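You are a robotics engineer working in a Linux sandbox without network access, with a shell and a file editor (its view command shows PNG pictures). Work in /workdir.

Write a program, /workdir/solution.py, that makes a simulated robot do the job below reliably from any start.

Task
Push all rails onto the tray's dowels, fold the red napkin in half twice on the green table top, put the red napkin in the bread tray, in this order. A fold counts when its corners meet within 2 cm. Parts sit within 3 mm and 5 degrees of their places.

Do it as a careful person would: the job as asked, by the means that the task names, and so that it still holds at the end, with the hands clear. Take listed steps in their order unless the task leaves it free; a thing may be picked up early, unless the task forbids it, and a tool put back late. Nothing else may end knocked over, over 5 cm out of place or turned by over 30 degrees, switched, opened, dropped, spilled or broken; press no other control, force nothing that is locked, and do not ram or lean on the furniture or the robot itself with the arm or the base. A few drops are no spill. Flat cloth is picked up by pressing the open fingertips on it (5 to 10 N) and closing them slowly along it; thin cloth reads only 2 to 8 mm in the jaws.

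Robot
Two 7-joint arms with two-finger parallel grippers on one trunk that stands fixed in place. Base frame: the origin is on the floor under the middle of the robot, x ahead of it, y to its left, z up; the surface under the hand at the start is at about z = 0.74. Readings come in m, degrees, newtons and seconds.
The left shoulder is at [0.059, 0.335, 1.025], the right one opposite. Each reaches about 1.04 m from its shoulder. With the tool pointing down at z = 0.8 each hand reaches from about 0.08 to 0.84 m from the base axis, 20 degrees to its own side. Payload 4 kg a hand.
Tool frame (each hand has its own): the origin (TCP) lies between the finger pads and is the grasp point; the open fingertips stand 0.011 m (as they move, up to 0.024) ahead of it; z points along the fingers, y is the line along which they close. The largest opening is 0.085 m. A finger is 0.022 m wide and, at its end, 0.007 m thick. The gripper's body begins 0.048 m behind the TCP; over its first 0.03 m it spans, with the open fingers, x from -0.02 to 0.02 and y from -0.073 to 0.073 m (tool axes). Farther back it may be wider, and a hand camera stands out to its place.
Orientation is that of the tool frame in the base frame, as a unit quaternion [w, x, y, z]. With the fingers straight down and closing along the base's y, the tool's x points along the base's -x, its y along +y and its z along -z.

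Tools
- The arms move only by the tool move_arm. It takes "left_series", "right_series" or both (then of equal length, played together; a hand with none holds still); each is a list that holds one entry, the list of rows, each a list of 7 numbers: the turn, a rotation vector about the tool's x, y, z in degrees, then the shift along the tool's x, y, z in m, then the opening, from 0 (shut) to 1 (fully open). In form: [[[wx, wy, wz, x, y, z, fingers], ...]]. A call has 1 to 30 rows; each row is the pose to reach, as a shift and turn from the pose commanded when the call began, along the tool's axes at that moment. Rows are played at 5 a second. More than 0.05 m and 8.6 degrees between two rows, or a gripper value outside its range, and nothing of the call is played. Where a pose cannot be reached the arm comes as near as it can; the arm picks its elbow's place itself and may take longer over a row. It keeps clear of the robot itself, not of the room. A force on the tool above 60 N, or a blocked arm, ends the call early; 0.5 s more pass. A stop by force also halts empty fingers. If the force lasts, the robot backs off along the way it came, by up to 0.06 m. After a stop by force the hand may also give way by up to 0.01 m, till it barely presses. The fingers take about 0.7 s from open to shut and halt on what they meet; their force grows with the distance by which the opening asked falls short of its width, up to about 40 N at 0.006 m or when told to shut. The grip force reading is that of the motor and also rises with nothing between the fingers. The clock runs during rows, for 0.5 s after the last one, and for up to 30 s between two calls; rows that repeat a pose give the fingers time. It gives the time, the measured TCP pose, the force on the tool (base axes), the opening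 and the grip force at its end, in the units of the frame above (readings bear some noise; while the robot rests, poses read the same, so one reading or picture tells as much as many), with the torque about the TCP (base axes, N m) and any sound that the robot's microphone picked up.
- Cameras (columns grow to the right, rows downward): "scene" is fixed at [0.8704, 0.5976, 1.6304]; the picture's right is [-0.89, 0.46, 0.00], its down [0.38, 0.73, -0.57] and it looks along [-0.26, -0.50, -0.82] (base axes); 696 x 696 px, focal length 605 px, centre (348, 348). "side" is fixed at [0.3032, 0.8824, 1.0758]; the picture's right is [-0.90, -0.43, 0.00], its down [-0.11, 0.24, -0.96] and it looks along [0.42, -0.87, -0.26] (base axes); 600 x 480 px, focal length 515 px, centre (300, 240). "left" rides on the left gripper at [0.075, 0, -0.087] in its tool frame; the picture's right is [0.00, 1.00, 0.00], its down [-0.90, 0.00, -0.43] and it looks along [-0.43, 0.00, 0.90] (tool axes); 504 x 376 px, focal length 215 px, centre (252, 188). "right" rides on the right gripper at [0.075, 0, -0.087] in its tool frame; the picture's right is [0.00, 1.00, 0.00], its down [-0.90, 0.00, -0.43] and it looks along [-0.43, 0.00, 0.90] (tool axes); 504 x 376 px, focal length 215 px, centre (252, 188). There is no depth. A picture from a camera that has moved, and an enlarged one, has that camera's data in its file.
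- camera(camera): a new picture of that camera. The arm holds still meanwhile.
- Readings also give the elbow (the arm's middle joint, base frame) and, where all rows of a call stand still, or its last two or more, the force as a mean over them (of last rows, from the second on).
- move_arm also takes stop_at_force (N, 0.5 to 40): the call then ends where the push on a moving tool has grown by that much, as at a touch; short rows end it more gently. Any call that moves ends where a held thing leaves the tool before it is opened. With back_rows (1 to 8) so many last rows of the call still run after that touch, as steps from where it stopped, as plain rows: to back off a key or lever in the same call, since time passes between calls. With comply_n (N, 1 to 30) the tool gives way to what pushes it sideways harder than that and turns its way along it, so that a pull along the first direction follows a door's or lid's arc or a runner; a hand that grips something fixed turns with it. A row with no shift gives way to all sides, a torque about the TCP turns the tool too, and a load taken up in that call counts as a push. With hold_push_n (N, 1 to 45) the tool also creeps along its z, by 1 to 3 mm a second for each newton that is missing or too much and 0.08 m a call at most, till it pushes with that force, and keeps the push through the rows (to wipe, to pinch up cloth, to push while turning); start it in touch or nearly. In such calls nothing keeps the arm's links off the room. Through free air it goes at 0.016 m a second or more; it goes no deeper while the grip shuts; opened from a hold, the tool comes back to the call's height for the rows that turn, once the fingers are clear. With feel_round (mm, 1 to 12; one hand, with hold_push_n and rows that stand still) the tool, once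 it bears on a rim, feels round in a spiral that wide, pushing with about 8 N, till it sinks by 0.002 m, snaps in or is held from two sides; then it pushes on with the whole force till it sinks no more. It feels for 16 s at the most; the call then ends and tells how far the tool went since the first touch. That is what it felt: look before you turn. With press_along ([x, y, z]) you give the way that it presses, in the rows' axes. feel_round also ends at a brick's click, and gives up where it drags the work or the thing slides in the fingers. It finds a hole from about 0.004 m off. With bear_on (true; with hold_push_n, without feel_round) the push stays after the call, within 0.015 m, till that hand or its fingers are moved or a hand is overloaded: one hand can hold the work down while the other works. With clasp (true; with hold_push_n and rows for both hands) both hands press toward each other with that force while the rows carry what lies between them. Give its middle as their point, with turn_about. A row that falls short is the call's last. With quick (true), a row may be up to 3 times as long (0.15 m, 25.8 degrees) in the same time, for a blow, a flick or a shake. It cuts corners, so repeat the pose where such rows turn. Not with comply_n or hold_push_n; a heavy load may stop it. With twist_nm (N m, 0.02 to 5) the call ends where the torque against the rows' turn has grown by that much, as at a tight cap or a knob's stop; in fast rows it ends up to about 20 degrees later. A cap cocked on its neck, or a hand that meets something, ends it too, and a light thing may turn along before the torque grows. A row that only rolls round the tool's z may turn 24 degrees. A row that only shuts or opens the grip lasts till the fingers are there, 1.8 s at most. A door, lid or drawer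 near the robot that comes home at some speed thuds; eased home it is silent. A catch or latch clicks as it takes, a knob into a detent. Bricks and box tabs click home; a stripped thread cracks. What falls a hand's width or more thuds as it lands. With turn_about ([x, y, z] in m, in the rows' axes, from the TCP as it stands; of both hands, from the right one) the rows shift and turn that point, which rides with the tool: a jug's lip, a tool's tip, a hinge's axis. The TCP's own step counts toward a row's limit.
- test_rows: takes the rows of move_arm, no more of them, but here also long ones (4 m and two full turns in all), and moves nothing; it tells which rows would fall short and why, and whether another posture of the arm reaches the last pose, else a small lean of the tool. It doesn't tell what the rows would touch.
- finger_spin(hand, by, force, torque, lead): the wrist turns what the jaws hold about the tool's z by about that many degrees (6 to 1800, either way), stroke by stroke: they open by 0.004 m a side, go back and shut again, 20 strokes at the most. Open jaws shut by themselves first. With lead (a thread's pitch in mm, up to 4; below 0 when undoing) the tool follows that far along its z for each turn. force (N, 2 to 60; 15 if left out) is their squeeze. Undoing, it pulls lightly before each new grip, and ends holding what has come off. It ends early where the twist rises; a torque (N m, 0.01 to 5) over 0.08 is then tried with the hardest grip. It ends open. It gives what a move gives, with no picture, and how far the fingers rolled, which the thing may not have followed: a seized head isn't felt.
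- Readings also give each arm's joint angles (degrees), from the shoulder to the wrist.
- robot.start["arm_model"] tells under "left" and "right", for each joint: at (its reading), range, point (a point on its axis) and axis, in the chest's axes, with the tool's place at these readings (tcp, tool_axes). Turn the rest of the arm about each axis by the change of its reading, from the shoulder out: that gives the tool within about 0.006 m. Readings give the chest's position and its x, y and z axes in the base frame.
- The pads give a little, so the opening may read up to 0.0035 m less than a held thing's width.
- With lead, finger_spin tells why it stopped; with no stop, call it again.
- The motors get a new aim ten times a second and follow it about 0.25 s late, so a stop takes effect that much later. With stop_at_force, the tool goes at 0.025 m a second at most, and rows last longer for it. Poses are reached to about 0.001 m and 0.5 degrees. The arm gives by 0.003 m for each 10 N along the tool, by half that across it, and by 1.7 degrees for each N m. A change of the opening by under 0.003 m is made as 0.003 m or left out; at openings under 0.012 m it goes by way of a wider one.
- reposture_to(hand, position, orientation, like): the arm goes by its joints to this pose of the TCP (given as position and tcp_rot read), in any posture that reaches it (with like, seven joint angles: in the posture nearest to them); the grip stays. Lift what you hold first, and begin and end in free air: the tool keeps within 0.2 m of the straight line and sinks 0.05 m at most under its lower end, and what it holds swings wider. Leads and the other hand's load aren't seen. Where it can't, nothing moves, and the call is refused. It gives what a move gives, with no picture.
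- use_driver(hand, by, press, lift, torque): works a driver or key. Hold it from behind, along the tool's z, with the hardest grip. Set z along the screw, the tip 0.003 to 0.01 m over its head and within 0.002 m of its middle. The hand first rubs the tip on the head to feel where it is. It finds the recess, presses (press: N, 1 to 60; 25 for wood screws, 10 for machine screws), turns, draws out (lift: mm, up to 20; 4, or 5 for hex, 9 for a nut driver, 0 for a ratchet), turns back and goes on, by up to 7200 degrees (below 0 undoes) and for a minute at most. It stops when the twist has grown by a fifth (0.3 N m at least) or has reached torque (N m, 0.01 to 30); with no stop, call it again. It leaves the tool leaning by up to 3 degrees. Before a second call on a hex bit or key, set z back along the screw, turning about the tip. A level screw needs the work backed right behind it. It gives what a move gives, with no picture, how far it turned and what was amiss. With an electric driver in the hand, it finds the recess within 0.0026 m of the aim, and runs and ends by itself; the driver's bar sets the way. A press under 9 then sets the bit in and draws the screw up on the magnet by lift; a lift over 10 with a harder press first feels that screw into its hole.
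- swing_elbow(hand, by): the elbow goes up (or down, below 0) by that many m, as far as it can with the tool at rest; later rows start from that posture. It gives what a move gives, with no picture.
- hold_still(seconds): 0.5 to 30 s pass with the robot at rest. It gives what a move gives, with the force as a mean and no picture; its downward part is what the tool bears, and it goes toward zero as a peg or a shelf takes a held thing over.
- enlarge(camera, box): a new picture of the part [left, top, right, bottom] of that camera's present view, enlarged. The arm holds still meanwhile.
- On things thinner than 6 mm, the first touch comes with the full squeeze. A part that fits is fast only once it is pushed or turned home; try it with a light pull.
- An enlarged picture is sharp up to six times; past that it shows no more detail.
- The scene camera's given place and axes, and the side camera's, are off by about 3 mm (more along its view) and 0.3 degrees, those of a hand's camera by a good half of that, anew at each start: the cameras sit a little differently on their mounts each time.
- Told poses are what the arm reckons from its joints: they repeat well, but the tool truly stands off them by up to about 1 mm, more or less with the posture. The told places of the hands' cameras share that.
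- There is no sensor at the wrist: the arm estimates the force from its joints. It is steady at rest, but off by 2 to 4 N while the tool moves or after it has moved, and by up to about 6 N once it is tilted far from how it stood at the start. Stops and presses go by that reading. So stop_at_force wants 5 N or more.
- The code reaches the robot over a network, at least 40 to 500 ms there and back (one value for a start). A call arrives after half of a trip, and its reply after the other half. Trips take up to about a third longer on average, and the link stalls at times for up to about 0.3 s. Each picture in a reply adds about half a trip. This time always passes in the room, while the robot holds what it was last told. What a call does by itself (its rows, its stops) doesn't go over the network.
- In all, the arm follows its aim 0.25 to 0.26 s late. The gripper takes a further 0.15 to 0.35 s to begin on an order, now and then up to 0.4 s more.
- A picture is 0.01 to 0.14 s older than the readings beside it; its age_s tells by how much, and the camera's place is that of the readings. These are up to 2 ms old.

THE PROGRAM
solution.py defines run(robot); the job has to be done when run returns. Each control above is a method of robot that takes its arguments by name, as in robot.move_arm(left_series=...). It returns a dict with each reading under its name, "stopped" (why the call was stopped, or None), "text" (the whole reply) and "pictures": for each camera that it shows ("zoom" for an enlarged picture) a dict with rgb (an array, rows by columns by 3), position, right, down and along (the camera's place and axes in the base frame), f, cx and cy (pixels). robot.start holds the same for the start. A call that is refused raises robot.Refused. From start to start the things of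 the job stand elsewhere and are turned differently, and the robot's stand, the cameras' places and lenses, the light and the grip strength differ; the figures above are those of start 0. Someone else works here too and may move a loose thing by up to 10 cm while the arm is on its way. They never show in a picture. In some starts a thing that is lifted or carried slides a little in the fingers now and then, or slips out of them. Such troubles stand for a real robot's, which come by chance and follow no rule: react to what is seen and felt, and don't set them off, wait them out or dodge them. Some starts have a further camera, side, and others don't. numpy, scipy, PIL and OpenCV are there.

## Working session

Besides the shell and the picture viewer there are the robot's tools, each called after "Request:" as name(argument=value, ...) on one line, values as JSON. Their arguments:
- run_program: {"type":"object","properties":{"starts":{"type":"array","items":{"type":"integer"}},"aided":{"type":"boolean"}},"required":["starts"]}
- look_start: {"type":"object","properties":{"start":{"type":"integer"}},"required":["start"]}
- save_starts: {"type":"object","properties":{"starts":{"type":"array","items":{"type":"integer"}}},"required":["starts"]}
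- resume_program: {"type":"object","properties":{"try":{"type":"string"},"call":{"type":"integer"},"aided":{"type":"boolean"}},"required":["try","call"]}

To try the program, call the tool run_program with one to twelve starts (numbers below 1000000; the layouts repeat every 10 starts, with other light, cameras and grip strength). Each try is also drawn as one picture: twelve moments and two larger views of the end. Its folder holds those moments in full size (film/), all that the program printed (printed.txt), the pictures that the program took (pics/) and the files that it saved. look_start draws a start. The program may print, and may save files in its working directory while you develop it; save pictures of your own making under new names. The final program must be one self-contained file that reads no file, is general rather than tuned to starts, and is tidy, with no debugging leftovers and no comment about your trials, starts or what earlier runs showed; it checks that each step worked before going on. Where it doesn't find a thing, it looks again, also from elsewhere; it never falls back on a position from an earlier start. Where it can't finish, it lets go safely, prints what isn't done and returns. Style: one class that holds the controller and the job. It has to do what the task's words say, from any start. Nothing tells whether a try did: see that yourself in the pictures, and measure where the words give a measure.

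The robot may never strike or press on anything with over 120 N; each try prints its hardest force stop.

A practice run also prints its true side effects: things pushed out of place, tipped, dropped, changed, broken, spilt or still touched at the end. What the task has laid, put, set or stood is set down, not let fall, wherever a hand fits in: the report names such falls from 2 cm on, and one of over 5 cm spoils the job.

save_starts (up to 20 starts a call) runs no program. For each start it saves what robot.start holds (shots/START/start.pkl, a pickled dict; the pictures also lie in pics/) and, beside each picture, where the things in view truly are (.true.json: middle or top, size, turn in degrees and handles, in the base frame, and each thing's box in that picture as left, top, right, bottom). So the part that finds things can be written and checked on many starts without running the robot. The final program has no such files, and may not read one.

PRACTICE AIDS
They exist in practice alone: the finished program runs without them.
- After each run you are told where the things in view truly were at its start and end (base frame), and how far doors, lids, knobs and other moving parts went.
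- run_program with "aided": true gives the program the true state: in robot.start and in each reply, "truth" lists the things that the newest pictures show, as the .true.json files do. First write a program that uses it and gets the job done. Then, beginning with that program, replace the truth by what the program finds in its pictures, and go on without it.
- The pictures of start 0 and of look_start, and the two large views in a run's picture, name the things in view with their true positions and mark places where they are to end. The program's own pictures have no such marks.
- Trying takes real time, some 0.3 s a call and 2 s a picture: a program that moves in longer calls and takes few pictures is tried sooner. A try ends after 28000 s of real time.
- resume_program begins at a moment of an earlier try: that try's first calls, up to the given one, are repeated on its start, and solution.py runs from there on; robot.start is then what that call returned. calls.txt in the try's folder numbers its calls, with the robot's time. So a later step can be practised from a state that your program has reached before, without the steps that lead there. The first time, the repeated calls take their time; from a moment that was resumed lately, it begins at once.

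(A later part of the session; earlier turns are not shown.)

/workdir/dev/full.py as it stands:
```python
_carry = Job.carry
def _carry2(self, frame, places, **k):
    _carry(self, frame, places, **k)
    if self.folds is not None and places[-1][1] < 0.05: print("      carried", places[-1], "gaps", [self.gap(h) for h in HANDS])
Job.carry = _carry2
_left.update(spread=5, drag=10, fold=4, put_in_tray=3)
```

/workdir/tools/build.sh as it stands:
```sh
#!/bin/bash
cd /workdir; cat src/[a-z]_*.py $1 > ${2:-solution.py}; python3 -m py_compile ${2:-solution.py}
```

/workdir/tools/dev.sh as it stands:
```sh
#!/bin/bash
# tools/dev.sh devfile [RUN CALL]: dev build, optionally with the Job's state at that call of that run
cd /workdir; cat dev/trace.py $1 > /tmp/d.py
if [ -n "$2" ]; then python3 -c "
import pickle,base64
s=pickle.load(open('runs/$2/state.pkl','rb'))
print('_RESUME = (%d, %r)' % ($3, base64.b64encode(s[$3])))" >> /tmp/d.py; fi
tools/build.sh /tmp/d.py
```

```bash
cd /workdir && cat src/c_vision.py; cat dev/trace.py
```

```text
    # ------------------------------------------------------------------ vision

    def look(self, camera, box=None):
        """A new picture, or an enlarged part of one, with its materials told apart."""
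        if box is None:
            picture = self.robot.camera(camera=camera)["pictures"][camera]
        else:
            picture = self.robot.enlarge(camera=camera, box=box)["pictures"]["zoom"]
        view = self.classify(camera, picture)
        view["gripper"] = np.zeros(view["light"].shape, bool)
        if camera in HANDS:
            axes = ("right", "down", "along")
            told = Pose(view["position"], np.stack([view[axis] for axis in axes], 1))
            there = self.pose(camera)
            eye = compose(there, self.mount.setdefault(camera, compose(inverse(there), told)))
            view.update(zip(axes, eye.R.T), position=eye.p)
            finger = self.gap(camera) / 2 + 0.009
            for middle, size in (((0, finger, -0.02), (0.026, 0.022, 0.065)),
                                 ((0, finger + 0.025, -0.053), (0.04, 0.065, 0.045)),
                                 ((0, 0.0, -0.067), (0.044, 0.08, 0.04))):
                for mirror in ([1, 1, 1], [1, -1, 1]):
                    part = compose(there, Pose(np.multiply(middle, mirror), np.eye(3)))
                    view["gripper"] |= silhouette(view, part, size)
        return view

    def calibrate(self, hand):
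        """Correct the place of a hand's camera by where it sees the wide open fingers' pads.

        Their dark inner faces are set off by a light strip along the camera's side.
        """
        view, there = self.look(hand, [118, 150, 386, 350]), self.pose(hand)
        (x, y, z), spread = np.eye(3) * 0.001, np.linspace(-1, 1, 8)[:, None]
        face, side = 43 * y, (14 * spread - 9.5) * z
        edges = [(face + 11.5 * x + side, 0.5 * y, -0.5 * x), (face - 11.5 * x + side, -x, x),
                 (face + 11.5 * x + (3 + 2 * spread) * y - 27 * z, 0.5 * z, -0.5 * z),
                 (face + 11.5 * z + 6 * spread * x, z, -z)]
        pairs = [np.vstack([(edge[0] + edge[i]) * [1, mirror, 1] for edge in edges for mirror in (1, -1)])
                 for i in (1, 2)]
        shift = np.zeros(3)
        for step in (0.001, 0.0002):
            shifts = shift + step * (np.indices((17, 17, 17)).reshape(3, -1).T - 8)
            light, dark = (sample(view["light"], project(view, there.p + (points + shifts[:, None])
                                                         @ there.R.T)) for points in pairs)
            scores = np.tanh((light - dark) / 0.4).mean(1)
            shift = shifts[np.argmax(scores)]
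        if scores.max() > 0.5:
            self.mount[hand].p[:] -= shift
            self.calibrated.add(hand)

    def classify(self, camera, picture):
        """Masks of table, rails, tray and napkin, by their colours relative to the table's."""
        view = dict(picture, camera=camera, rgb=np.asarray(picture["rgb"], np.float32))
        for key in ("position", "right", "down", "along"):
            view[key] = np.asarray(picture[key], float)
        logs = np.log(cv2.GaussianBlur(view["rgb"], (0, 0), 1.0) + 4)
        colour = np.dstack([logs[..., 0] - logs[..., 1], logs[..., 1] - logs[..., 2], logs.mean(2)])
        greenish = (colour[..., 0] < -0.02) & (colour[..., 1] - colour[..., 0] > 0.22)
        greenish = morph(greenish & (colour[..., 2] > np.log(25)), cv2.MORPH_OPEN, 3)
        if greenish.mean() > 0.04:
            self.table_colour[camera] = np.median(colour[greenish], axis=0)
        red, yellow, light = np.moveaxis(
            colour - self.table_colour.get(camera, np.array([-0.17, 0.19, 4.3])), 2, 0)
        view["light"] = light
        view["green"] = (red < 0.12) & (yellow - red > -0.17) & (light > -1.3)
        view["redness"] = red - 1.2 * yellow
        scale = view["f"] / max(view["position"][2] - self.table_z, 0.1)
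        view["napkin"] = morph(morph(view["redness"] > 0.78, cv2.MORPH_OPEN, 1),
                               cv2.MORPH_CLOSE, np.clip(0.005 * scale, 2, 14))
        wood = (red > 0.25) & ~view["napkin"]
        view["tray"] = wood & (yellow - 0.9 * red + 0.1 * light > -0.25) & (yellow > 0.05)
        view["rail"] = wood & ~view["tray"] & (yellow > -0.2) & (red - 0.5 * light > 0.42)
        view["backdrop"] = view["green"] | view["tray"]
        view["coloured"] = view["backdrop"] | view["napkin"]
        return view

    def mapped(self, views, name, height):
        """For each cell of the map, how many views show that material at that height."""
        points = self.grid + (self.table_z + height) * UP
        return sum((sample(view[name], project(view, points)) > 0.5).astype(np.int32)
                   for view in views)

    def map_table(self, views):
        """Widen the known table top by what these views show of it."""
        green = morph(self.mapped(views, "green", 0.0) > 0, cv2.MORPH_OPEN, 8)
        known = largest(morph(green | self.table, cv2.MORPH_CLOSE, 15)) & (green | self.table)
        if known.any():
            hull = cv2.convexHull(cv2.findNonZero(known.astype(np.uint8)))
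            self.table = cv2.fillConvexPoly(np.zeros(MAP_SHAPE, np.uint8), hull, 1) > 0

    def inside_table(self, points):
        """How far points lie inside the table's edge."""
        depth = cv2.distanceTransform(self.table.astype(np.uint8), cv2.DIST_L2, 5) * CELL
        return sample(depth, cells(points).reshape(1, -1, 2)).reshape(np.shape(points)[:-1])

    def find_rectangles(self, evidence, sizes, least, limit):
        """Rectangles (name, pose) that cover the positive cells of a map and end where they do."""
        found = []
        rows, columns = np.nonzero(evidence > 0)
        if len(rows) < 50:
            return found
        centre = np.array([columns.max() + columns.min(), rows.max() + rows.min()]) / 2
        half = int(np.hypot(np.ptp(rows), np.ptp(columns)) / 2) + 20
        offsets = np.arange(-half, half + 1)
        candidates = []
        for heading in np.arange(-90.0, 90.0, 2.0):
            along, across = level(heading)[1::-1], level(heading + 90)[1::-1]
            matrix = np.c_[along, across, centre - half * (along + across)]
            turned = cv2.warpAffine(evidence.astype(np.float32), matrix, (len(offsets),) * 2,
                                    flags=cv2.INTER_LINEAR | cv2.WARP_INVERSE_MAP)
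            for name, (length, width) in sizes.items():
                n, m = int(length / CELL) // 2, max(int(width / CELL) // 2 - 1, 1)
                ends, sides = cv2.blur(turned, (9, 2 * m + 1)), cv2.blur(turned, (2 * n - 1, 3))
                score = (cv2.blur(turned, (2 * n - 1, 2 * m + 1))
                         - 0.25 * np.maximum(np.roll(ends, n + 6, 1), np.roll(ends, -n - 6, 1))
                         - 0.05 * (np.roll(sides, m + 4, 0) + np.roll(sides, -m - 4, 0)))
                peaks = (score > least) & (score >= cv2.dilate(score, np.ones((9, 31))))
                for row, column in zip(*np.nonzero(peaks)):
                    place = MAP_ORIGIN + CELL * (matrix @ [column, row, 1])[::-1]
                    candidates.append((score[row, column], name,
                                       Pose(np.r_[place, self.table_z], turn(UP, heading))))
        taken = np.zeros(MAP_SHAPE, bool)
        for _, name, pose in sorted(candidates, key=lambda c: -c[0])[:400]:
            area = footprint(pose, *sizes[name])
            if len(found) < limit and taken[area].mean() < 0.25:
                found.append((name, pose))
                taken |= footprint(pose, sizes[name][0], sizes[name][1] + 0.008)
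        return found

    @staticmethod
    def outline(view, pose, box):
        """Points (body frame) on a box's outline in a view, their edges' directions and sides."""
        eye, half = pose.R.T @ (view["position"] - pose.p) - box.middle, box.size / 2
        points, directions, sides = [], [], []
        for axis, a, b in ((0, 1, 2), (1, 0, 2), (2, 0, 1)):
            places = np.linspace(-1, 1, max(int(box.size[axis] / 0.004), 7))
            for i, j in ((-1, -1), (-1, 1), (1, -1), (1, 1)):
                if (i * eye[a] > half[a]) != (j * eye[b] > half[b]):
                    edge = np.zeros((len(places), 3))
                    edge[:, axis] = places * max(half[axis] - 0.003, half[axis] / 2)
                    edge[:, a], edge[:, b] = i * half[a], j * half[b]
                    points.append(edge + box.middle)
                    directions.append(np.tile(np.eye(3)[axis], (len(places), 1)))
                    sides.append(np.full(len(places), min(2 * axis + (i > 0), 4)))
        return np.vstack(points), np.vstack(directions), np.concatenate(sides)

    def edge_offsets(self, view, pose, box, radius):
        """Where a view shows a box's outline: points, pixel normals, offsets, edge numbers."""
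        points, directions, numbers = self.outline(view, pose, box)
        world = pose.p + points @ pose.R.T
        uv = project(view, world)
        tangent = project(view, world + 0.001 * directions @ pose.R.T) - uv
        tangent /= np.maximum(np.linalg.norm(tangent, axis=1, keepdims=True), 1e-9)
        normal = tangent[:, ::-1] * [1, -1]
        middle = project(view, pose.p + pose.R @ box.middle)
        normal *= np.sign(np.sum(normal * (uv - middle), 1, keepdims=True))
        scale = view["f"] / max(np.median((world - view["position"]) @ view["along"]), 0.05)
        reach = int(max(radius * scale, 2) * 2) + 9
        steps = np.arange(-reach, reach + 1) / 2
        lines = uv[:, None] + normal[:, None] * steps[:, None]

        def profile(image):
            return sum(sample(image, lines + tangent[:, None] * k) for k in (-1, 0, 1)) / 3

        index = np.arange(9, len(steps) - 9)
        inner, outer = (cv2.blur(profile(view[name]), (5, 1)) for name in (box.inside, box.outside))
        score = inner[:, index - 5] + outer[:, index + 5]
        score += 0.2 * (inner[:, index - 2] + outer[:, index + 2])
        best = np.argmax(score - 0.1 * np.abs(steps[index]) / steps[-1], axis=1)
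        each = np.arange(len(uv))
        rgb = profile(view["rgb"])[each[:, None], index[best][:, None] + np.arange(-8, 9)]
        first, last = rgb[:, 1:4].mean(1), rgb[:, -4:-1].mean(1)
        contrast = np.maximum(np.sum((first - last) ** 2, 1), 1.0)
        share = np.einsum("nkc,nc->nk", rgb[:, 3:-3] - last[:, None], first - last)
        share = np.clip(share / contrast[:, None], 0, 1)
        offsets = steps[index[best]] - 2.75 + 0.5 * share.sum(1)
        good = score[each, best] > 1.75
        return points[good], normal[good], offsets[good], numbers[good]

    def fit_body(self, views, pose, boxes, freedom, radius, marks=()):
        """Fit a body of boxes to its outline. `freedom`: how far it may shift (m) and turn (degrees).

        `marks` are (view, point in the body's frame, pixel place). Gives the pose and, for the
        sides -y, +y, -x and +x, how much edge the best view confirms, in the first box's edges.
        """
        freedom = np.asarray(freedom, float) + 1e-7
        moved, support = np.zeros(6), np.zeros(4)
        nudges = np.eye(6) * np.r_[[1e-4] * 3, [1e-2] * 3]

        def stepped(change):
            return compose(pose, Pose(change[:3], turn(change[3:], 1)))

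        for search in (radius, radius / 2, min(radius / 3, 0.003), 0.0015):
            parts = [(view, *map(np.concatenate, zip(*(self.edge_offsets(view, pose, box, search)
                                                       for box in boxes)))) for view in views]
            for view, point, uv in marks:
                miss = uv - project(view, pose.p + pose.R @ point)
                parts.append((view, np.tile(point, (16, 1)), np.tile(np.eye(2), (8, 1)),
                              np.tile(miss, 8), np.full(16, 4)))
            slopes, offsets = [], np.concatenate([part[3] for part in parts])
            if len(offsets) < 8:
                return pose, np.zeros(4)
            for view, points, normals, _, _ in parts:
                before = project(view, pose.p + points @ pose.R.T)
                slopes.append(np.stack([
                    np.sum((project(view, q.p + points @ q.R.T) - before) * normals, 1)
                    for q in map(stepped, nudges)], 1) / nudges.sum(0))
            slopes, change = np.vstack(slopes), np.zeros(6)
            for spread in (20.0, 5.0, 2.0, 1.0, 0.6, 0.6):
                weights = 1 / (1 + ((offsets - slopes @ change) / spread) ** 2) ** 2
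                weighted = slopes.T * weights
                change = np.linalg.solve(weighted @ slopes + np.diag(freedom ** -2),
                                         weighted @ offsets - moved / freedom ** 2)
            fits = np.abs(offsets - slopes @ change) < 1.2
            pose, moved, support = stepped(change), moved + change, np.zeros(4)
            totals = np.maximum(boxes[0].size[[0, 0, 1, 1]] // 0.004, 7)
            for part, kept in zip(parts, np.split(fits, np.cumsum([len(p[3]) for p in parts]))):
                support = np.maximum(support, np.bincount(part[4][kept], minlength=5)[:4] / totals)
        return pose, support

    def find_hole(self, view, pose, place, search):
        """The pixel place of a rail's hole near `place` along its top, or None."""
        pitch = 0.00025
        along, across = np.meshgrid(place + np.arange(-search - 0.008, search + 0.008, pitch),
                                    np.arange(-0.0065, 0.0066, pitch), indexing="ij")
        points = pose.p + np.stack([along, across, np.full_like(along, 0.015)], -1) @ pose.R.T
        uv = project(view, points)
        seen = sample(np.ones(view["light"].shape), uv) > 0.99
        if seen.mean() < 0.3:
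            return None
        grey = sample(view["rgb"][..., 0], uv)
        usual = np.percentile(grey[seen], 60)
        dark = np.clip((0.85 - grey / usual) / 0.3, 0, 1) * seen
        score = (cv2.filter2D(dark, -1, disc(15) / disc(15).sum())
                 - cv2.blur(dark, (41, 81)))[:, dark.shape[1] // 2]
        score[:28] = score[-28:] = 0
        row = int(np.argmax(score))
        weights = dark * (np.hypot(along - along[row, 0], across) < 0.0062)
        if score[row] < 0.35 or not seen[row - 22:row + 23].all():
            return None
        return project(view, np.tensordot(weights, points, 2) / weights.sum())


# ======================= development tracing (not part of the final file)
import time as _time, functools as _ft, traceback as _tb
np.set_printoptions(precision=4, suppress=True, linewidth=220)
import sys as _sys, builtins as _bi
_log = open("log.txt", "w")
_count = [0, 14]
def print(*a, **k):
    _bi.print(*a, file=_log, flush=True)
    if a and isinstance(a[0], str) and a[0][:1].isupper():
        _count[0] += a[0].startswith("Once more")
        if _count[0] <= 5 or not a[0].startswith("Once more"): _bi.print(str(" ".join(map(str, a))).replace("; the commanded pose is now the measured one", "")[:130])
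        if _count[0] > _count[1] and a[0].startswith("Once more"): raise RuntimeError("too many setbacks")
class _Spy:
    def __init__(s, r):
        s.job = None; s._r = r; s.start = r.start; s.Refused = r.Refused; s.n = 0; s.t = r.start.get("time", 0); s.truth = r.start.get("truth"); s.last = r.start
    def __getattr__(s, name):
        f = getattr(s._r, name)
        def g(**k):
            if s.job is not None: _states[s.n] = _snap(s.job)
            s.n += 1
            out = f(**k)
            s.t = out.get("time", s.t)
            if out.get("truth") is not None: s.truth = out["truth"]
            if name == "move_arm":
                s.last = out
                extra = [l for l in out["text"].split("\n") if l and not l.startswith(("stop", "time", "left_", "right_", "chest", "left joints", "right joints"))]
                if out["stopped"] or extra: print("      [%d] %s %s" % (s.n, (out["stopped"] or "").split("; the commanded")[0].replace("stopped in ", "").replace("the force on the tool changed by as much as was asked", "touch")[:110], str(extra)[:260] if extra else ""))
            return out
        return g
def _fmt(x):
    if isinstance(x, Pose):
        e = Rotation.from_matrix(x.R).as_euler("ZYX", degrees=True)
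        return "P(%s|%s)" % (np.round(x.p, 4), np.round(e, 1))
    if isinstance(x, dict): return "view" if "rgb" in x else "{%s}" % ", ".join("%s: %s" % (k, _fmt(v)) for k, v in x.items())
    if isinstance(x, (list, tuple)): return "(" + ", ".join(_fmt(i) for i in x[:8]) + ")"
    if isinstance(x, np.ndarray): return str(np.round(x, 4)) if x.size < 13 else "arr%s" % (x.shape,)
    if isinstance(x, float): return "%.4f" % x
    return str(x)
_depth = [0]
_left = dict(spread=5, drag=12, fold=5, put_in_tray=3)
def _wrap(name):
    f = getattr(Job, name)
    @_ft.wraps(f)
    def g(self, *a, **k):
        pad = "  " * _depth[0]
        _left[name] = _left.get(name, 999) - 1
        if _left[name] < 0: raise RuntimeError("dev limit on " + name)
        if name in _ENTER: print("%s> %s %s  [call %d t=%.0f]" % (pad, name, _fmt(a)[:200], self.robot.n, self.robot.t))
        _depth[0] += 1; t0 = _time.process_time()
        try:
            r = f(self, *a, **k)
        except Setback as e:
            print("%s! %s: %s [call %d]" % (pad, name, e, self.robot.n)); raise
        finally:
            _depth[0] -= 1
        if r is not None or name not in _ENTER: print("%s< %s = %s [call %d cpu %.1f]" % (pad, name, _fmt(r)[:600], self.robot.n, _time.process_time() - t0))
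        if name in _AFTER: _AFTER[name](self, pad, r, *a)
        return r
    setattr(Job, name, g)
def _true(self, name):
    return [t for t in (self.robot.truth or []) if name in t["name"] and "centre" in t]
def _tray(self, pad, r, *a):
    t = _true(self, "bread tray")
    if t and self.tray is not None: print(pad, "  tray", _fmt(self.tray), "err mm", np.round((self.tray.p - t[0]["centre"])[:2] * 1000, 1), "true yaw", t[0]["yaw"], "tilt", t[0]["tilt"], "table_z %.4f" % self.table_z)
def _rails(self, pad, r, *a):
    print(pad, "  true:", [(t["name"][0], t["centre"], t["yaw"], t["tilt"]) for t in _true(self, "rail")])
def _push(self, pad, r, goal):
    print(pad, '  off goal mm', np.round((self.pose('right').p - goal.p) * 1000, 1), self.now['right_ft_force'])
_ENTER = set("measure_tray slide_tray draw_tray_near put_tray_back pick_rail lay_rail fetch_rail seat_rail rescue_rail hand_over push_rail draw_off_dowel".split())
_AFTER = dict(find_tray=_tray, track_tray=_tray, measure_tray=_tray, find_rails=_rails, check_slots=lambda self, pad, r, *a: (print(pad, '  seated', self.seated), _rails(self, pad, r)), push_rail=_push, rescue_rail=_rails)
def _napkin(self, pad, r=None, *a):
    if self.robot.truth is None: return
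    t = [t for t in self.robot.truth if "own_corners" in t]
    if t:
        c = np.array(t[0]["own_corners"]); d = np.linalg.norm(c[:, None] - c, axis=-1) * 1000
        print(pad, "  napkin", str(np.round(c * 1000).astype(int).tolist()).replace(" ", ""), "open", t[0]["lies_open"], "pairs", np.sort(d[np.triu_indices(4, 1)]).astype(int))
def _viewed(self, pad, r, *a):
    sides = np.sort(cv2.minAreaRect(np.float32(self.grid[self.cover][:, :2]))[1])
    print(pad, "  sides", sides, "fill %.2f" % (self.cover.sum() * CELL ** 2 / sides.prod()), "folds", self.folds); _napkin(self, pad)
def _gaps(self, pad, r, *a): print(pad, "  gaps", [self.gap(h) for h in HANDS], _fmt(self.hold))
_ENTER |= set("spread drape hang pinch lay_out drag scoop fold put_in_tray lay_packet".split())
_AFTER.update(view_napkin=_viewed, scoop=_gaps, pinch=_gaps, measure_bench=lambda self, pad, r: print(pad, "  bench", _fmt(self.bench)),
              lies_open=lambda *a: None, own_corners=lambda *a: None, lies_in_tray=lambda *a: None)
_fit = Job.fit_corner
def _fit_corner(self, view, point, inward, search):
    r = _fit(self, view, point, inward, search)
    if search > 0.02: print("      lower corner", _fmt(r)); _napkin(self, "    ")
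    return r
Job.fit_corner = _fit_corner
for _n in sorted(_ENTER | set(_AFTER) | set("calibrate fit_body find_hole rail_in_hand free_place".split())):
    if hasattr(Job, _n): _wrap(_n)
import pickle as _pk, zlib as _zl, base64 as _b64
_states = {}
def _snap(job):
    return _zl.compress(_pk.dumps({k: _plain(v) for k, v in vars(job).items() if k not in ("robot", "now", "grid")}), 1)
def _plain(v):
    if isinstance(v, tuple): return ("#", type(v).__name__, [_plain(i) for i in v])
    if isinstance(v, list): return [_plain(i) for i in v]
    if isinstance(v, dict): return {k: _plain(i) for k, i in v.items()}
    return v
def _rich(v):
    if isinstance(v, tuple): return tuple(map(_rich, v[2])) if v[1] == "tuple" else globals()[v[1]](*map(_rich, v[2]))
    if isinstance(v, list): return [_rich(i) for i in v]
    if isinstance(v, dict): return {k: _rich(i) for k, i in v.items()}
    return v
_RESUME = None
def _P(p, e): return Pose(np.array(p, float), Rotation.from_euler("ZYX", e, degrees=True).as_matrix())
def run(robot):
    job = Job(_Spy(robot)); job.robot.job = job
    if _RESUME:
        job.robot.n = _RESUME[0]
        vars(job).update(_rich(_pk.loads(_zl.decompress(_b64.b64decode(_RESUME[1])))))
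    try:
        _main(job)
    except Exception:
        print("Crash", _tb.format_exc()[-140:]); _tb.print_exc(file=_log)
    _states[job.robot.n] = _snap(job); _pk.dump(_states, open("state.pkl", "wb"))
    print("END call", job.robot.n, "t", job.robot.t)
def _main(job):
    job.run()
_AFTER["calibrate"] = lambda self, pad, r, hand: print(pad, "mount", hand, self.mount[hand].p * 1000, self.calibrated)
```

```bash
cd /workdir && sed -n 1,290p src/d_rails.py
```

```text
    # ------------------------------------------------------------------ the tray

    def lookout(self, hand, y=None):
        """The ways to a place, by default at its own side, from where a hand looks down."""
        y = 0.36 * SIDE[hand] if y is None else y
        return [self.rise(hand, 0.13), Way(np.array([0.62, y, self.table_z + 0.25]), tool(0, 25), 1.0)]

    def survey(self, aside=0.0):
        """Pictures of the table from both hands and from the scene camera."""
        self.travel({"left": self.lookout("left", 0.36 + aside),
                     "right": self.lookout("right", -0.12 + aside)}, settle=1)
        for hand in set(HANDS) - self.calibrated:
            self.calibrate(hand)
        views = [self.look(camera) for camera in (*HANDS, "scene")]
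        self.map_table(views)
        return views

    @staticmethod
    def tray_boxes(slots):
        """The tray's base and the rails in these slots."""
        boxes = [Box(TRAY_SIZE, "tray", "green")]
        for kind, x, y in (SLOTS[slot] for slot in slots):
            size = RAIL_SIZE[kind][[1, 0, 2]] if kind == "short" else RAIL_SIZE[kind]
            boxes.append(Box(size, "rail", "backdrop", np.array([x, y, (TRAY_SIZE[2] + size[2]) / 2])))
        return boxes

    def find_tray(self, views):
        """Find the tray anywhere in these views."""
        wood = self.mapped(views, "tray", TRAY_TOP) > 0
        wood = largest(morph(wood & self.table, cv2.MORPH_OPEN, 6))
        evidence = np.where(self.mapped(views, "green", TRAY_TOP) > 0, -1.0, wood)
        for _, pose in self.find_rectangles(evidence, {"tray": TRAY_SIZE[:2]}, 0.45, 1):
            if self.tray is not None and pose.R[:, 0] @ self.tray.R[:, 0] < 0:
                pose = Pose(pose.p, turn(UP, 180) @ pose.R)
            pose = Pose(pose.p + (TRAY_TOP - TRAY_SIZE[2] / 2) * UP, pose.R)
            pose, support = self.fit_body(views, pose, self.tray_boxes(SLOTS),
                                          [0.05, 0.05, 0, 0, 0, 10], 0.02)
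            if min(support[:2].max(), support[2:].max()) > 0.15 or self.seated:
                self.tray = pose
                return
        raise Setback("the tray is not in view")

    def track_tray(self, views, radius=0.012):
        """Refine the tray's pose from close views; True if two of its edges confirm it."""
        boxes = self.tray_boxes(self.seated if self.carried else SLOTS)
        pose, support = self.fit_body(views, self.tray, boxes, [0.01, 0.01, 0, 0, 0, 3], radius)
        confirmed = min(support[:2].max(), support[2:].max()) > 0.1 and support.sum() > 0.45
        if confirmed:
            self.tray = pose
        return confirmed

    def view_tray(self):
        """A picture from above the tray, which is looked for again if it is not there."""
        for attempt in range(3):
            above = np.r_[self.tray.p[:2] - [0.125, 0], self.table_z + 0.26]
            self.travel({"right": [self.rise("right", 0.12),
                                   Way(above, tool(0, 25), None if self.carried else 1.0)]}, settle=1)
            view = self.look("right")
            if self.track_tray([view], 0.02):
                return view
            self.find_tray([view, self.look("scene")][:2 if attempt else 1])
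        raise Setback("the tray cannot be made out")

    def measure_tray(self):
        """Find the tray; its known size checks the table's height, its dowels its far end."""
        for aside in (0.0, -0.2, 0.2, 0.0):
            try:
                self.find_tray(self.survey(aside))
                view = self.view_tray()
                break
            except Setback as setback:
                print("Looking again:", setback)
        else:
            raise Setback("the tray was not found")
        self.map_table([view])
        self.travel({"right": [Way(np.r_[self.tray.p[:2] - [0.04, 0], self.table_z + 0.19])]}, settle=1)
        view = self.look("right")
        pose, support = self.fit_body([view], self.tray, self.tray_boxes(()),
                                      [0.02, 0.02, 0.02, 0, 0, 3], 0.015)
        if support[:2].min() > 0.3 and abs(pose.p[2] - self.tray.p[2]) > 0.004:
            self.tray, self.table_z = pose, pose.p[2] - TRAY_TOP + TRAY_SIZE[2] / 2
        self.track_tray([view], 0.005)
        grey = cv2.GaussianBlur(view["light"], (0, 0), 0.7)
        relief = np.sqrt(np.abs(cv2.blur((grey - cv2.medianBlur(grey, 5)) ** 2, (9, 9))))
        _, x, _ = SLOTS["divider"]
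        dowels = np.array([[[end * x, side * RAIL_HOLE["short"], 0.02] for side in (-1, 1)]
                           for end in (1, -1)])
        ahead, behind = sample(relief, project(view, self.tray.p + dowels @ self.tray.R.T)).sum(1)
        if behind > 2 * ahead:
            self.tray = Pose(self.tray.p, turn(UP, 180) @ self.tray.R)

    def slot_pose(self, slot, tray=None):
        """Where a slot's rail sits; its x is the heading from which the hand brings it."""
        tray = self.tray if tray is None else tray
        kind, x, y = SLOTS[slot]
        pose = compose(tray, Pose(np.array([x, y, TRAY_SIZE[2] / 2 + 0.015]),
                                  turn(UP, 90 if kind == "short" else 0)))
        if pose.R[:, 0] @ level(-90 if kind == "short" else 0) < 0:
            pose = Pose(pose.p, turn(UP, 180) @ pose.R)
        return pose

    def slot_in_reach(self, slot, tray=None):
        grasp = self.rail_grasp(SLOTS[slot][0], self.slot_pose(slot, tray))
        return self.spare_reach("right", grasp.p + 0.04 * UP, grasp.R)

    def handle(self):
        """The dowel (tray frame) by which the tray is slid: a near one, away from the napkin."""
        end = -np.sign(self.tray.R[0, 0])
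        return np.array([end * SLOTS["far"][1], end * RAIL_HOLE["short"], 0.0])

    def slide_tray(self, by):
        """Lift the tray's near end by a dowel, clear of the table's edge, and slide it."""
        hand, R = "right", tool(heading_of(self.tray.R[:, 0] * np.sign(self.tray.R[0, 0])))
        height = self.table_z + TRAY_TOP + TIP + 0.003

        def dowel():
            return np.r_[(self.tray.p + self.tray.R @ self.handle())[:2], height]

        self.travel({hand: [self.rise(hand, 0.11), Way(dowel() + 0.05 * UP, R, 0.36)]})
        self.track_tray([self.look(hand)], 0.006)
        if self.move(hand, dowel(), step=0.015, stop_at_force=10):
            self.shift(hand, 0.05 * UP)
            raise Setback("the fingers met something beside the dowel")
        self.move(hand, opening=0.0)
        held = 0.004 < self.gap(hand) < 0.011
        if held:
            there = self.aim[hand].p
            self.play({hand: [Way(there + 0.006 * UP), Way(there + by + 0.006 * UP),
                              Way(there + by)]}, step=0.016, rows=2)
            self.tray = Pose(self.tray.p + by, self.tray.R)
        self.move(hand, opening=0.36)
        self.shift(hand, 0.06 * UP)
        if not held:
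            raise Setback("the dowel was missed")

    def draw_tray_near(self, slot):
        """Slide the tray toward the robot until a slot is in reach."""
        for _ in range(4):
            if self.slot_in_reach(slot) > 0:
                return
            if self.tray_home is None:
                self.tray_home = self.tray
            way = unit(self.tray.R @ (self.handle() * [1.85, 1, 0]))
            for distance in np.arange(0.01, 0.3, 0.004):
                tray = Pose(self.tray.p + distance * way, self.tray.R)
                if self.slot_in_reach(slot, tray) > 0.013 or self.inside_table(tray.p) < 0.07:
                    break
            self.slide_tray(distance * way)
            self.view_tray()
        raise Setback("the tray's far dowels stay out of reach")

    def put_tray_back(self):
        for _ in range(4):
            if self.tray_home is None or np.linalg.norm(self.tray.p - self.tray_home.p) < 0.02:
                self.tray_home = None
                return
            self.slide_tray((self.tray_home.p - self.tray.p
                             + (self.tray_home.R - self.tray.R) @ self.handle()) * [1, 1, 0])
            self.view_tray()
        raise Setback("the tray does not go back to its place")

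    # ------------------------------------------------------------------ the rails

    def on_tray(self, point):
        return (np.abs(self.tray.R.T @ (point - self.tray.p))[:2] < TRAY_SIZE[:2] / 2 + 0.02).all()

    def find_rails(self, views, near=None):
        """The loose rails; with `near`, in a view from above that place, also those that lie flat."""
        base = TRAY_TOP if near is not None and self.on_tray(near) else 0.0
        for view in views:
            view["loose"] = view["rail"] & ~view["gripper"]
            for slot in self.seated:
                view["loose"] &= ~silhouette(view, self.slot_pose(slot), RAIL_SIZE[SLOTS[slot][0]] + 0.005)
        green, rail, tray, napkin = (self.mapped(views, name, base + 0.027) > 0
                                     for name in ("green", "loose", "tray", "napkin"))
        rail &= morph(self.table | footprint(self.tray, *TRAY_SIZE[:2]), cv2.MORPH_DILATE, 4)
        sizes = {(kind, True): size[:2] for kind, size in RAIL_SIZE.items()}
        if near is not None:
            rail &= np.linalg.norm(self.grid[..., :2] - near[:2], axis=-1) < 0.25
            sizes.update({(kind, False): size[::2] for kind, size in RAIL_SIZE.items()})
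        evidence = np.select([green, rail, tray | napkin], [-1.0, 1.0, -0.5], 0.0)
        return [Rail(kind, Pose(pose.p + (base + (0.015 if standing else 0.008)) * UP, pose.R), standing)
                for (kind, standing), pose
                in self.find_rectangles(evidence, sizes, 0.55 if base else 0.8, 12)
                if self.inside_table(pose.p) > 0.02 or self.on_tray(pose.p)]

    @staticmethod
    def rail_grasp(kind, pose, ahead=None):
        """The hand's pose on a rail: leaning along it, with the hole ahead in the camera's view."""
        if ahead is None:
            ahead = 0.012 if kind == "long" else 0.0
        return Pose(pose.p + pose.R @ [ahead, 0, 0.016], pose.R @ tool(0, RAIL_LEAN))

    def facing(self, hand, rail):
        """The hand's spare reach at a rail, and the rail's pose, turned end for end if that helps."""
        options = []
        for half_turns in (0, 1):
            pose = Pose(rail.pose.p, turn(UP, 180 * half_turns) @ rail.pose.R)
            grasp = self.rail_grasp(rail.kind, pose)
            if abs(heading_of(pose.R[:, 0])) < 110:
                options.append((self.spare_reach(hand, grasp.p + 0.07 * UP, grasp.R), pose))
        return max(options, key=lambda option: option[0])

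    def grip_rail(self, hand, grasp, pose, step):
        """Go down to a grasp, or till the fingertips touch, and grip the rail that is at `pose`."""
        touched = self.move(hand, grasp.p, step=step, settle=1, stop_at_force=8)
        self.move(hand, self.pose(hand).p + 0.002 * UP if touched else None, opening=0.0)
        if not 0.012 < self.gap(hand) < 0.036:
            raise Setback("the jaws did not close on the rail")
        there = self.pose(hand)
        along = unit(np.cross(UP, there.R[:, 1]))
        middle = there.p + along * (along @ (pose.p - there.p))
        pose = Pose(np.r_[middle[:2], pose.p[2]], turn(UP, heading_of(along)))
        self.carried = hand, compose(inverse(there), pose), pose
        return self.carried[1]

    def pick_rail(self, hand, rail):
        """Grip a rail. Gives its pose in the tool's frame, or None if it does not stand there."""
        pose, other = self.facing(hand, rail)[1], HANDS[hand == "left"]
        grasp = self.rail_grasp(rail.kind, pose)
        self.travel({hand: [self.rise(hand, 0.11), Way(grasp.p + 0.075 * UP, grasp.R, 0.5)],
                     other: self.lookout(other)}, settle=1)
        for _ in range(3):
            view = self.look(hand)
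            found, support = self.fit_body([view], pose, [Box(RAIL_SIZE[rail.kind], "rail", "coloured")],
                                           [0.02, 0.01, 0, 0, 0, 4], 0.012)
            hole = self.find_hole(view, found, RAIL_HOLE[rail.kind], 0.008)
            if support[:2].max() < 0.3 or support[:2].min() < 0.1 or hole is None:
                return None
            moved, pose = np.linalg.norm(found.p - pose.p), found
            grasp = self.rail_grasp(rail.kind, pose)
            if moved < 0.006:
                break
            self.travel({hand: [Way(grasp.p + 0.075 * UP, grasp.R)]}, settle=1)
        self.move(hand, grasp.p + 0.032 * UP, grasp.R, 0.34, step=0.02)
        held = self.grip_rail(hand, grasp, pose, 0.005)
        if self.gap(hand) > 0.019:
            raise Setback("the jaws closed on more than the rail")
        return held

    def rescue_rail(self, hand, rail, place):
        """Take up a rail that lies flat or on top of something, and stand it at a free place."""
        other, pose = HANDS[hand == "left"], self.facing(hand, rail)[1]
        self.travel({hand: [self.rise(hand, 0.13)], other: self.lookout(other)})
        for _ in range(3):
            R = pose.R @ tool(0, RAIL_LEAN)
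            self.travel({hand: [Way(pose.p + 0.17 * UP - 0.04 * pose.R[:, 0], R, 1.0)]}, settle=1)
            view = self.look(hand)
            rails = self.find_rails([view], pose.p)
            if not rails:
                raise Setback("the rail is not where it was seen")
            found = min(rails, key=lambda found: np.linalg.norm(found.pose.p - pose.p))
            moved, pose = np.linalg.norm(found.pose.p - pose.p), self.facing(hand, found)[1]
            if np.linalg.norm(pose.p - rail.pose.p) > 0.06:
                raise Setback("the rail has been moved")
            if moved < 0.012:
                break
        along, across = np.meshgrid(np.linspace(-0.015, 0.015, 7),
                                    np.r_[-0.03:-0.018:0.002, 0.02:0.032:0.002])
        beside = np.stack([along, across, np.zeros_like(along)], -1)
        seats = [(self.slot_pose(slot), RAIL_HOLE[SLOTS[slot][0]]) for slot in SLOTS]
        dowels = np.array([seat.p + side * hole * seat.R[:, 0]
                           for seat, hole in seats for side in (-1, 1)])
        dowels, hole = (dowels - pose.p) @ pose.R[:, :2], RAIL_HOLE[found.kind]
        caught = np.hypot(np.abs(dowels[:, 0]) - hole, dowels[:, 1]) < 0.009

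        def merit(ahead):
            """Room for the fingers, reach, and nearness to a dowel that the rail has caught."""
            grasp = self.rail_grasp(found.kind, pose, ahead)
            room = sample(view["coloured"], project(view, pose.p + (beside + [ahead, 0, 0]) @ pose.R.T))
            in_the_way = (np.abs(dowels[~caught] - [ahead, 0]) < [0.022, 0.04]).all(1).any()
            spare = self.spare_reach(hand, grasp.p + 0.06 * UP, grasp.R)
            return (room.mean() - 0.5 * in_the_way + 50 * min(spare, 0)
                    - np.abs(ahead - np.r_[dowels[caught, 0], 0.05][0]) * (3 if caught.any() else 1))

        ahead = max((side * step for side in (1, -1) for step in np.arange(0.035, hole + 0.005, 0.01)),
                    key=merit)
        grasp = self.rail_grasp(found.kind, Pose(np.r_[pose.p[:2], self.table_z + 0.004], pose.R), ahead)
        self.travel({hand: [Way(grasp.p + 0.1 * UP, grasp.R, 0.55)]})
        self.grip_rail(hand, grasp, pose, 0.005)
        flat, there = self.gap(hand) > 0.023, self.pose(hand)
        pose = self.carried[2]
        pose.p[2] = max(there.p[2] - 0.027, self.table_z) + (0.008 if flat else 0.015)
        held = compose(inverse(there), pose)
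        self.carried = hand, held, pose
        if caught.any():
            self.draw_off_dowel(hand)
        if flat:
            hand, held = other, self.hand_over(hand, held, found.kind, ahead, place)
```

```bash
cd /workdir && sed -n 290,540p src/d_rails.py
```

```text
            hand, held = other, self.hand_over(hand, held, found.kind, ahead, place)
        self.lay_rail(hand, held, place, 0.03)

    def draw_off_dowel(self, hand):
        """Lift the held rail off a dowel; it is let down again if the tray comes along."""
        def edges():
            return self.fit_body([self.look(hand)], self.tray, self.tray_boxes(self.seated),
                                 [0.002, 0.002, 0, 0, 0, 0.5], 0.003)[1].sum()

        before, (p, R) = edges(), self.aim[hand]
        self.play({hand: [Way(p + height * UP, turn(UP, swing) @ R) for height, swing
                          in ((0.006, 2), (0.014, -2), (0.022, 2), (0.035, 0))]}, rows=4)
        if edges() < 0.4 * before:
            self.move(hand, p, step=0.005, stop_at_force=10)
            self.carried = None
            raise Setback("the rail sticks on a dowel")

    def hand_over(self, giver, held, kind, ahead, place):
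        """Pass a rail that was gripped lying flat to the other hand, which holds it upright."""
        taker = HANDS[giver == "left"]
        middle = np.array([0.66, np.clip(place.p[1], -0.05, 0.12), self.table_z + 0.13])
        given, taken = (Pose(middle, turn([1, 0, 0], -45 * SIDE[hand])) for hand in (giver, taker))
        offer = compose(given, inverse(held))
        grasp = self.rail_grasp(kind, taken, ahead - np.sign(ahead) * 0.125)
        self.travel({giver: [self.rise(giver, 0.13), Way(*offer)],
                     taker: [self.rise(taker, 0.13), Way(grasp.p + 0.08 * taken.R[:, 2], grasp.R, 0.6)]},
                    step=0.035)
        self.travel({taker: [Way(grasp.p)]}, step=0.02)
        self.move(taker, opening=0.0)
        if not 0.012 < self.gap(taker) < 0.02:
            self.move(taker, opening=0.6)
            self.shift(taker, 0.08 * taken.R[:, 2])
            self.travel({taker: self.lookout(taker)})
            raise Setback("the other hand did not get hold of the rail")
        self.move(giver, opening=0.65)
        self.carried = taker, compose(inverse(self.pose(taker)), taken), place
        self.shift(giver, 0.07 * given.R[:, 2], step=0.025)
        self.travel({giver: self.lookout(giver)[1:]})
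        return self.carried[1]

    def free_place(self, kind, views):
        """A free place for a rail that both hands reach."""
        things = sum(self.mapped(views, name, 0.0) for name in ("rail", "tray", "napkin")) > 0
        things = morph(things & (self.mapped(views, "green", 0.0) == 0), cv2.MORPH_OPEN, 1)
        room = cv2.distanceTransform((self.table & ~things).astype(np.uint8), cv2.DIST_L2, 5) * CELL
        middles = self.grid[::5, ::5][room[::5, ::5] > 0.02] + (self.table_z + 0.015) * UP
        middles = middles[middles[:, 1] > -0.15]
        best, half = (-0.012, None), RAIL_SIZE[kind][0] / 2
        for heading in np.arange(-40.0, 41.0, 5.0) if len(middles) else ():
            R = turn(UP, heading)
            grasp = self.rail_grasp(kind, Pose(middles, R))
            line = middles[:, None] + np.linspace(-half, half, 25)[:, None] * R[:, 0]
            spare = np.min([self.spare_reach(hand, grasp.p + 0.07 * UP, grasp.R) for hand in HANDS], 0)
            score = np.minimum(np.minimum(spare / 2, sample(room, cells(line)).min(1) - 0.025), 0.02)
            score -= 0.01 * np.abs(middles[:, 1] - 0.05) + 1e-5 * abs(heading)
            if score.max() > best[0]:
                best = score.max(), Pose(middles[np.argmax(score)], R)
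        if best[1] is None:
            raise Setback("there is no free place for a rail")
        return best[1]

    def lay_rail(self, hand, held, pose, doubt=0.012):
        """Carry the held rail to a pose on the table, set it down by touch and let go."""
        goal = compose(pose, inverse(held))
        self.travel({hand: [self.rise(hand, 0.075 + doubt), Way(goal.p + (0.042 + doubt) * UP, goal.R),
                            Way(goal.p + doubt * UP)]}, step=0.035)
        self.move(hand, goal.p - doubt * UP, step=0.004, stop_at_force=8)
        self.move(hand, opening=(self.gap(hand) + 0.011) / JAW)
        self.carried = None
        self.shift(hand, 0.05 * UP, step=0.025)

    def fetch_rail(self, kind, attempt):
        """Get a rail of this kind into the right hand, by way of the left one if need be."""
        views = self.survey((0.0, 0.0, 0.12, -0.12, -0.26)[attempt % 5])
        rails = [rail for rail in self.find_rails(views) if not self.on_tray(rail.pose.p)]
        wanted = sorted((rail for rail in rails if rail.kind == kind),
                        key=lambda rail: -self.facing("right", rail)[0])
        if not wanted:
            raise Setback("no %s rail is in view" % kind)
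        rail = wanted[attempt // 2 % len(wanted)]
        others = [other for other in rails if other is not rail
                  and np.linalg.norm(other.pose.p - rail.pose.p) < 0.1]
        if attempt % 4 == 3 and others:
            rail = min(others, key=lambda other: np.linalg.norm(other.pose.p - rail.pose.p))
        hand = "right" if self.facing("right", rail)[0] > 0 else max(
            HANDS, key=lambda hand: self.facing(hand, rail)[0])
        place = None if hand == "right" else self.free_place(rail.kind, views)
        held = self.pick_rail(hand, rail)
        if held is not None and hand == "right" and rail.kind == kind:
            return held
        place = place or self.free_place(rail.kind, views)
        if held is None:
            self.rescue_rail(hand, rail, place)
        else:
            self.lay_rail(hand, held, place)
        held = self.pick_rail("right", Rail(kind, place, True)) if rail.kind == kind else None
        if held is None:
            raise Setback("no %s rail stands at the free place" % kind)
        return held

    def rail_in_hand(self, kind, held, gripped=None):
        """Measure the held rail's pose in the tool's frame, by its outline and its hole.

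        `gripped` is the hole's place in the picture when the rail still stood on the table.
        """
        view = self.look("right", [126, 0, 378, 188])
        there, mark = self.pose("right"), np.array([RAIL_HOLE[kind], 0, 0.015])
        boxes, pose = [Box(RAIL_SIZE[kind], "rail", "coloured")], compose(there, held)
        pose, _ = self.fit_body([view], pose, boxes, [0.02, 0.003, 0, 0, 0, 1], 0.005)
        hole = self.find_hole(view, pose, mark[0], 0.025)
        if hole is None:
            raise Setback("the rail has slid far in the fingers")
        if gripped is not None and np.linalg.norm(hole - gripped) < 2.5:
            return held, hole, view
        slid = gripped is not None
        pose, support = self.fit_body([view], compose(there, held) if slid else pose, boxes,
                                      [0.02, 0.003, 0.01 * slid, 0, 5 * slid, 1], 0.005,
                                      [(view, mark, hole)])
        if support[:2].max() < 0.12:
            raise Setback("the held rail cannot be made out")
        return compose(inverse(there), pose), hole, view

    def push_rail(self, goal):
        """From just over the dowels, push the held rail down to the hand's goal. True if home.

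        A rail that bears on both dowels is felt round; one that has caught one of them is swung.
        """
        hand, down = "right", [*map(float, -goal.R[2])]

        def above():
            return self.pose(hand).p[2] - goal.p[2]

        self.shift(hand, -0.011 * UP, step=0.004, settle=1)
        if above() < DOWEL - 0.004:
            self.shift(hand, -(above() + 0.012) * UP, step=0.005, stop_at_force=7)
        for width in (1.0, 1.5, 2.0):
            there = self.pose(hand).p
            if above() > DOWEL - 0.004:
                self.move(hand, there, rows=3, hold_push_n=10, feel_round=3 * width, press_along=down)
            elif above() > 0.005:
                self.play({hand: [Way(there, turn(UP, 1.5 * width * side) @ goal.R)
                                  for side in (1, 0, -1, 0)]}, rows=6, hold_push_n=7, press_along=down)
        return above() < 0.005

    def seat_rail(self, slot, held):
        """Bring the held rail over its dowels, line it up by eye and push it home."""
        hand, kind = "right", SLOTS[slot][0]
        held, hole, _ = self.rail_in_hand(kind, held)
        for attempt in range(4):
            seat = self.slot_pose(slot)
            inward = unit((self.tray.p - seat.p) * [1, 1, 0]) * (-1 if slot == "divider" else 1)
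            goal = compose(seat, inverse(held))
            beside = goal.p + 0.03 * inward + 0.042 * UP
            if self.spare_reach(hand, beside, goal.R) < -0.015:
                raise Setback("the dowels are out of reach")
            ways = [Way(beside, goal.R)]
            if np.linalg.norm(beside - self.aim[hand].p) > 0.06:
                ways = [self.rise(hand, 0.115), Way(np.r_[beside[:2], self.table_z + 0.115], goal.R),
                        *ways]
            self.travel({hand: ways}, step=0.04, settle=1)
            held, hole, close = self.rail_in_hand(kind, held, hole)
            if not self.track_tray([self.look(hand), close]):
                self.view_tray()
                continue
            goal = compose(self.slot_pose(slot), inverse(held))
            self.move(hand, goal.p + 0.04 * UP, goal.R, step=0.02)
            self.trim(hand, Pose(goal.p + (DOWEL + (0.0045 if kind == "short" else 0.009)) * UP, goal.R))
            if kind == "long":
                self.shift(hand, -0.0045 * UP)
            home = self.push_rail(goal)
            if home or self.pose(hand).p[2] < goal.p[2] + DOWEL - 0.006:
                self.move(hand, self.pose(hand).p, opening=0.34)
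                self.carried = None
                self.shift(hand, 0.075 * UP, step=0.025, settle=1)
                self.aim[hand] = self.pose(hand)
                return
            self.shift(hand, 0.02 * UP, step=0.01)
        raise Setback("the rail does not go onto its dowels")

    def holes_at(self, view, slot):
        """Marks of the holes that a view from above, or its enlargement, shows in a slot's rail."""
        seat, hole, marks = self.slot_pose(slot), RAIL_HOLE[SLOTS[slot][0]], []
        top = seat.p + 0.015 * UP + np.linspace(-1, 1, 40)[:, None] * hole * seat.R[:, 0]
        if sample(view["coloured"], project(view, top[None, 4:-4])).mean() > 0.3:
            return marks
        for place, point in ((-hole, top[0]), (hole, top[-1])):
            close, uv = view, self.find_hole(view, seat, place, 0.005)
            if uv is None and not (marks and slot in self.seated):
                middle = np.clip(project(view, point), [63, 47], np.subtract(view["light"].shape[::-1], [63, 47]))
                close = self.look(view["camera"], [*map(int, np.r_[middle - [63, 47], middle + [63, 47]])])
                uv = self.find_hole(close, seat, place, 0.005)
            if uv is not None:
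                marks.append((close, self.tray.R.T @ (point - self.tray.p), uv))
        return marks

    def check_slots(self, view):
        """Note the slots in which a view from above shows a rail with both holes on the dowels."""
        holes = {slot: self.holes_at(view, slot) for slot in SLOTS}
        self.tray, _ = self.fit_body([view], self.tray, self.tray_boxes(self.seated),
                                     [0.003, 0.003, 0, 0, 0, 1], 0.004,
                                     [mark for slot in self.seated for mark in holes[slot]])
        distance = view["position"][2] - self.tray.p[2]
        self.seated = [slot for slot, marks in holes.items() if (slot in self.seated) + sum(
            np.linalg.norm(uv - project(close, self.tray.p + self.tray.R @ point))
            < 0.003 * close["f"] / distance for close, point, uv in marks) >= 2]

    def build_tray(self):
        """Push the five rails on; for those out of reach the tray is drawn nearer meanwhile."""
        self.measure_tray()
        shorts = sorted((slot for slot in SLOTS if SLOTS[slot][0] == "short"),
                        key=lambda slot: -self.slot_pose(slot).p[0])
        failures = 0
        for _ in range(45):
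            try:
                self.let_go()
                view = self.view_tray()
                self.check_slots(view)
                empty = [slot for slot in (*shorts, "right", "left") if slot not in self.seated]
                if not empty:
                    return self.put_tray_back()
                strays = [rail for rail in self.find_rails([view], self.tray.p)
                          if self.on_tray(rail.pose.p)]
                if strays:
                    rail = strays[failures % len(strays)]
                    self.rescue_rail("right", rail, self.free_place(rail.kind, self.survey()))
                    continue
                if empty[0] not in shorts[:2]:
                    self.put_tray_back()
                self.draw_tray_near(empty[0])
                self.seat_rail(empty[0], self.fetch_rail(SLOTS[empty[0]][0], failures))
                failures = 0
            except Setback as setback:
                print("Once more:", setback)
                failures += SLIPPED not in str(setback)
        raise Setback("not all rails are on their dowels")

    def let_go(self):
        """Put a rail that is still held back where it was taken, and open the hands."""
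        if self.carried is not None and self.gap(self.carried[0]) > 0.008:
            self.aim = {hand: self.pose(hand) for hand in HANDS}
            self.lay_rail(*self.carried, 0.02)
        self.carried = None
        for hand in HANDS:
            if self.opening[hand] < 0.1:
                self.move(hand, opening=0.4)
```

```bash
cd /workdir && tools/dev.sh dev/full.py && cat tools/log.sh
```

```text
#!/bin/bash
# tools/log.sh RUN [N]: the cloth part of a log
grep -v "fit_body\|find_hole\|track_tray\|  tray P\|touch $" /workdir/runs/$1*/log.txt | tail -${2:-70} | cut -c1-${3:-210}
```

Request:
run_program(starts=[43,49], aided=true)

```text
start 43: the program ran to its end; ended at 590 s after 291 calls; force stops 0; side effects: none; picture: runs/051_start43/film.png
truly, at the start (base frame, m): short tray rail middle [0.714, 0.057, 0.755], turned 26.0 degrees; short tray rail middle [0.641, 0.372, 0.755], turned -151.0 degrees; short tray rail middle [0.694, 0.165, 0.755], turned 12.0 degrees; long tray rail middle [0.701, 0.235, 0.755], turned -4.0 degrees; long tray rail middle [0.726, 0.281, 0.755], turned -1.0 degrees; red napkin middle [0.696, -0.13, 0.758], its own corners [[0.727, -0.105, 0.741], [0.767, -0.167, 0.759], [0.688, -0.264, 0.741], [0.616, -0.038, 0.741]], 32% lying open; green table top top [0.77, -0.13, 0.74], turned -90.0 degrees; bread tray inside top [0.675, -0.465, 0.752], turned -90.0 degrees; bread tray middle [0.71, -0.465, 0.758], turned -90.0 degrees
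truly, at the end (base frame, m): short tray rail middle [0.866, -0.476, 0.767], turned -92.0 degrees; short tray rail middle [0.555, -0.465, 0.767], turned 88.0 degrees; short tray rail middle [0.795, -0.474, 0.767], turned -92.0 degrees; long tray rail middle [0.706, -0.596, 0.767], turned -2.0 degrees; long tray rail middle [0.714, -0.345, 0.767], turned -2.0 degrees; red napkin middle [0.681, -0.458, 0.759], its own corners [[0.608, -0.387, 0.753], [0.603, -0.388, 0.758], [0.602, -0.388, 0.757], [0.603, -0.389, 0.755]], 22% lying open; green table top top [0.77, -0.13, 0.74], turned -90.0 degrees; bread tray inside top [0.675, -0.469, 0.752], turned -92.0 degrees; bread tray middle [0.71, -0.47, 0.758], turned -92.0 degrees
The rails are on their dowels, and the folded napkin lies in the tray.
END call 291 t 590.1

start 49: the program ran to its end; ended at 495 s after 282 calls; force stops 0; side effects: none; picture: runs/051_start49/film.png
truly, at the start (base frame, m): short tray rail middle [0.71, 0.145, 0.755], turned 0.0 degrees; short tray rail middle [0.691, 0.04, 0.755], turned -176.0 degrees; short tray rail middle [0.672, 0.185, 0.755], turned -2.0 degrees; long tray rail middle [0.744, 0.265, 0.755], turned -6.0 degrees; long tray rail middle [0.692, 0.431, 0.755], turned -175.0 degrees; red napkin middle [0.696, -0.126, 0.754], its own corners [[0.732, -0.104, 0.741], [0.778, -0.134, 0.766], [0.67, -0.257, 0.741], [0.6, -0.018, 0.741]], 37% lying open; green table top top [0.77, -0.08, 0.74], turned -90.0 degrees; bread tray inside top [0.675, -0.415, 0.752], turned -90.0 degrees; bread tray middle [0.71, -0.415, 0.758], turned -90.0 degrees
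truly, at the end (base frame, m): short tray rail middle [0.798, -0.429, 0.767], turned -93.0 degrees; short tray rail middle [0.869, -0.434, 0.767], turned 87.0 degrees; short tray rail middle [0.558, -0.415, 0.767], turned -93.0 degrees; long tray rail middle [0.706, -0.55, 0.767], turned -3.0 degrees; long tray rail middle [0.72, -0.298, 0.767], turned 177.0 degrees; red napkin middle [0.679, -0.415, 0.755], its own corners [[0.604, -0.335, 0.753], [0.602, -0.339, 0.756], [0.597, -0.34, 0.755], [0.603, -0.336, 0.755]], 26% lying open; green table top top [0.77, -0.08, 0.74], turned -90.0 degrees; bread tray inside top [0.678, -0.422, 0.752], turned -93.0 degrees; bread tray middle [0.713, -0.424, 0.758], turned -93.0 degrees
The rails are on their dowels, and the folded napkin lies in the tray.
END call 282 t 494.9
```

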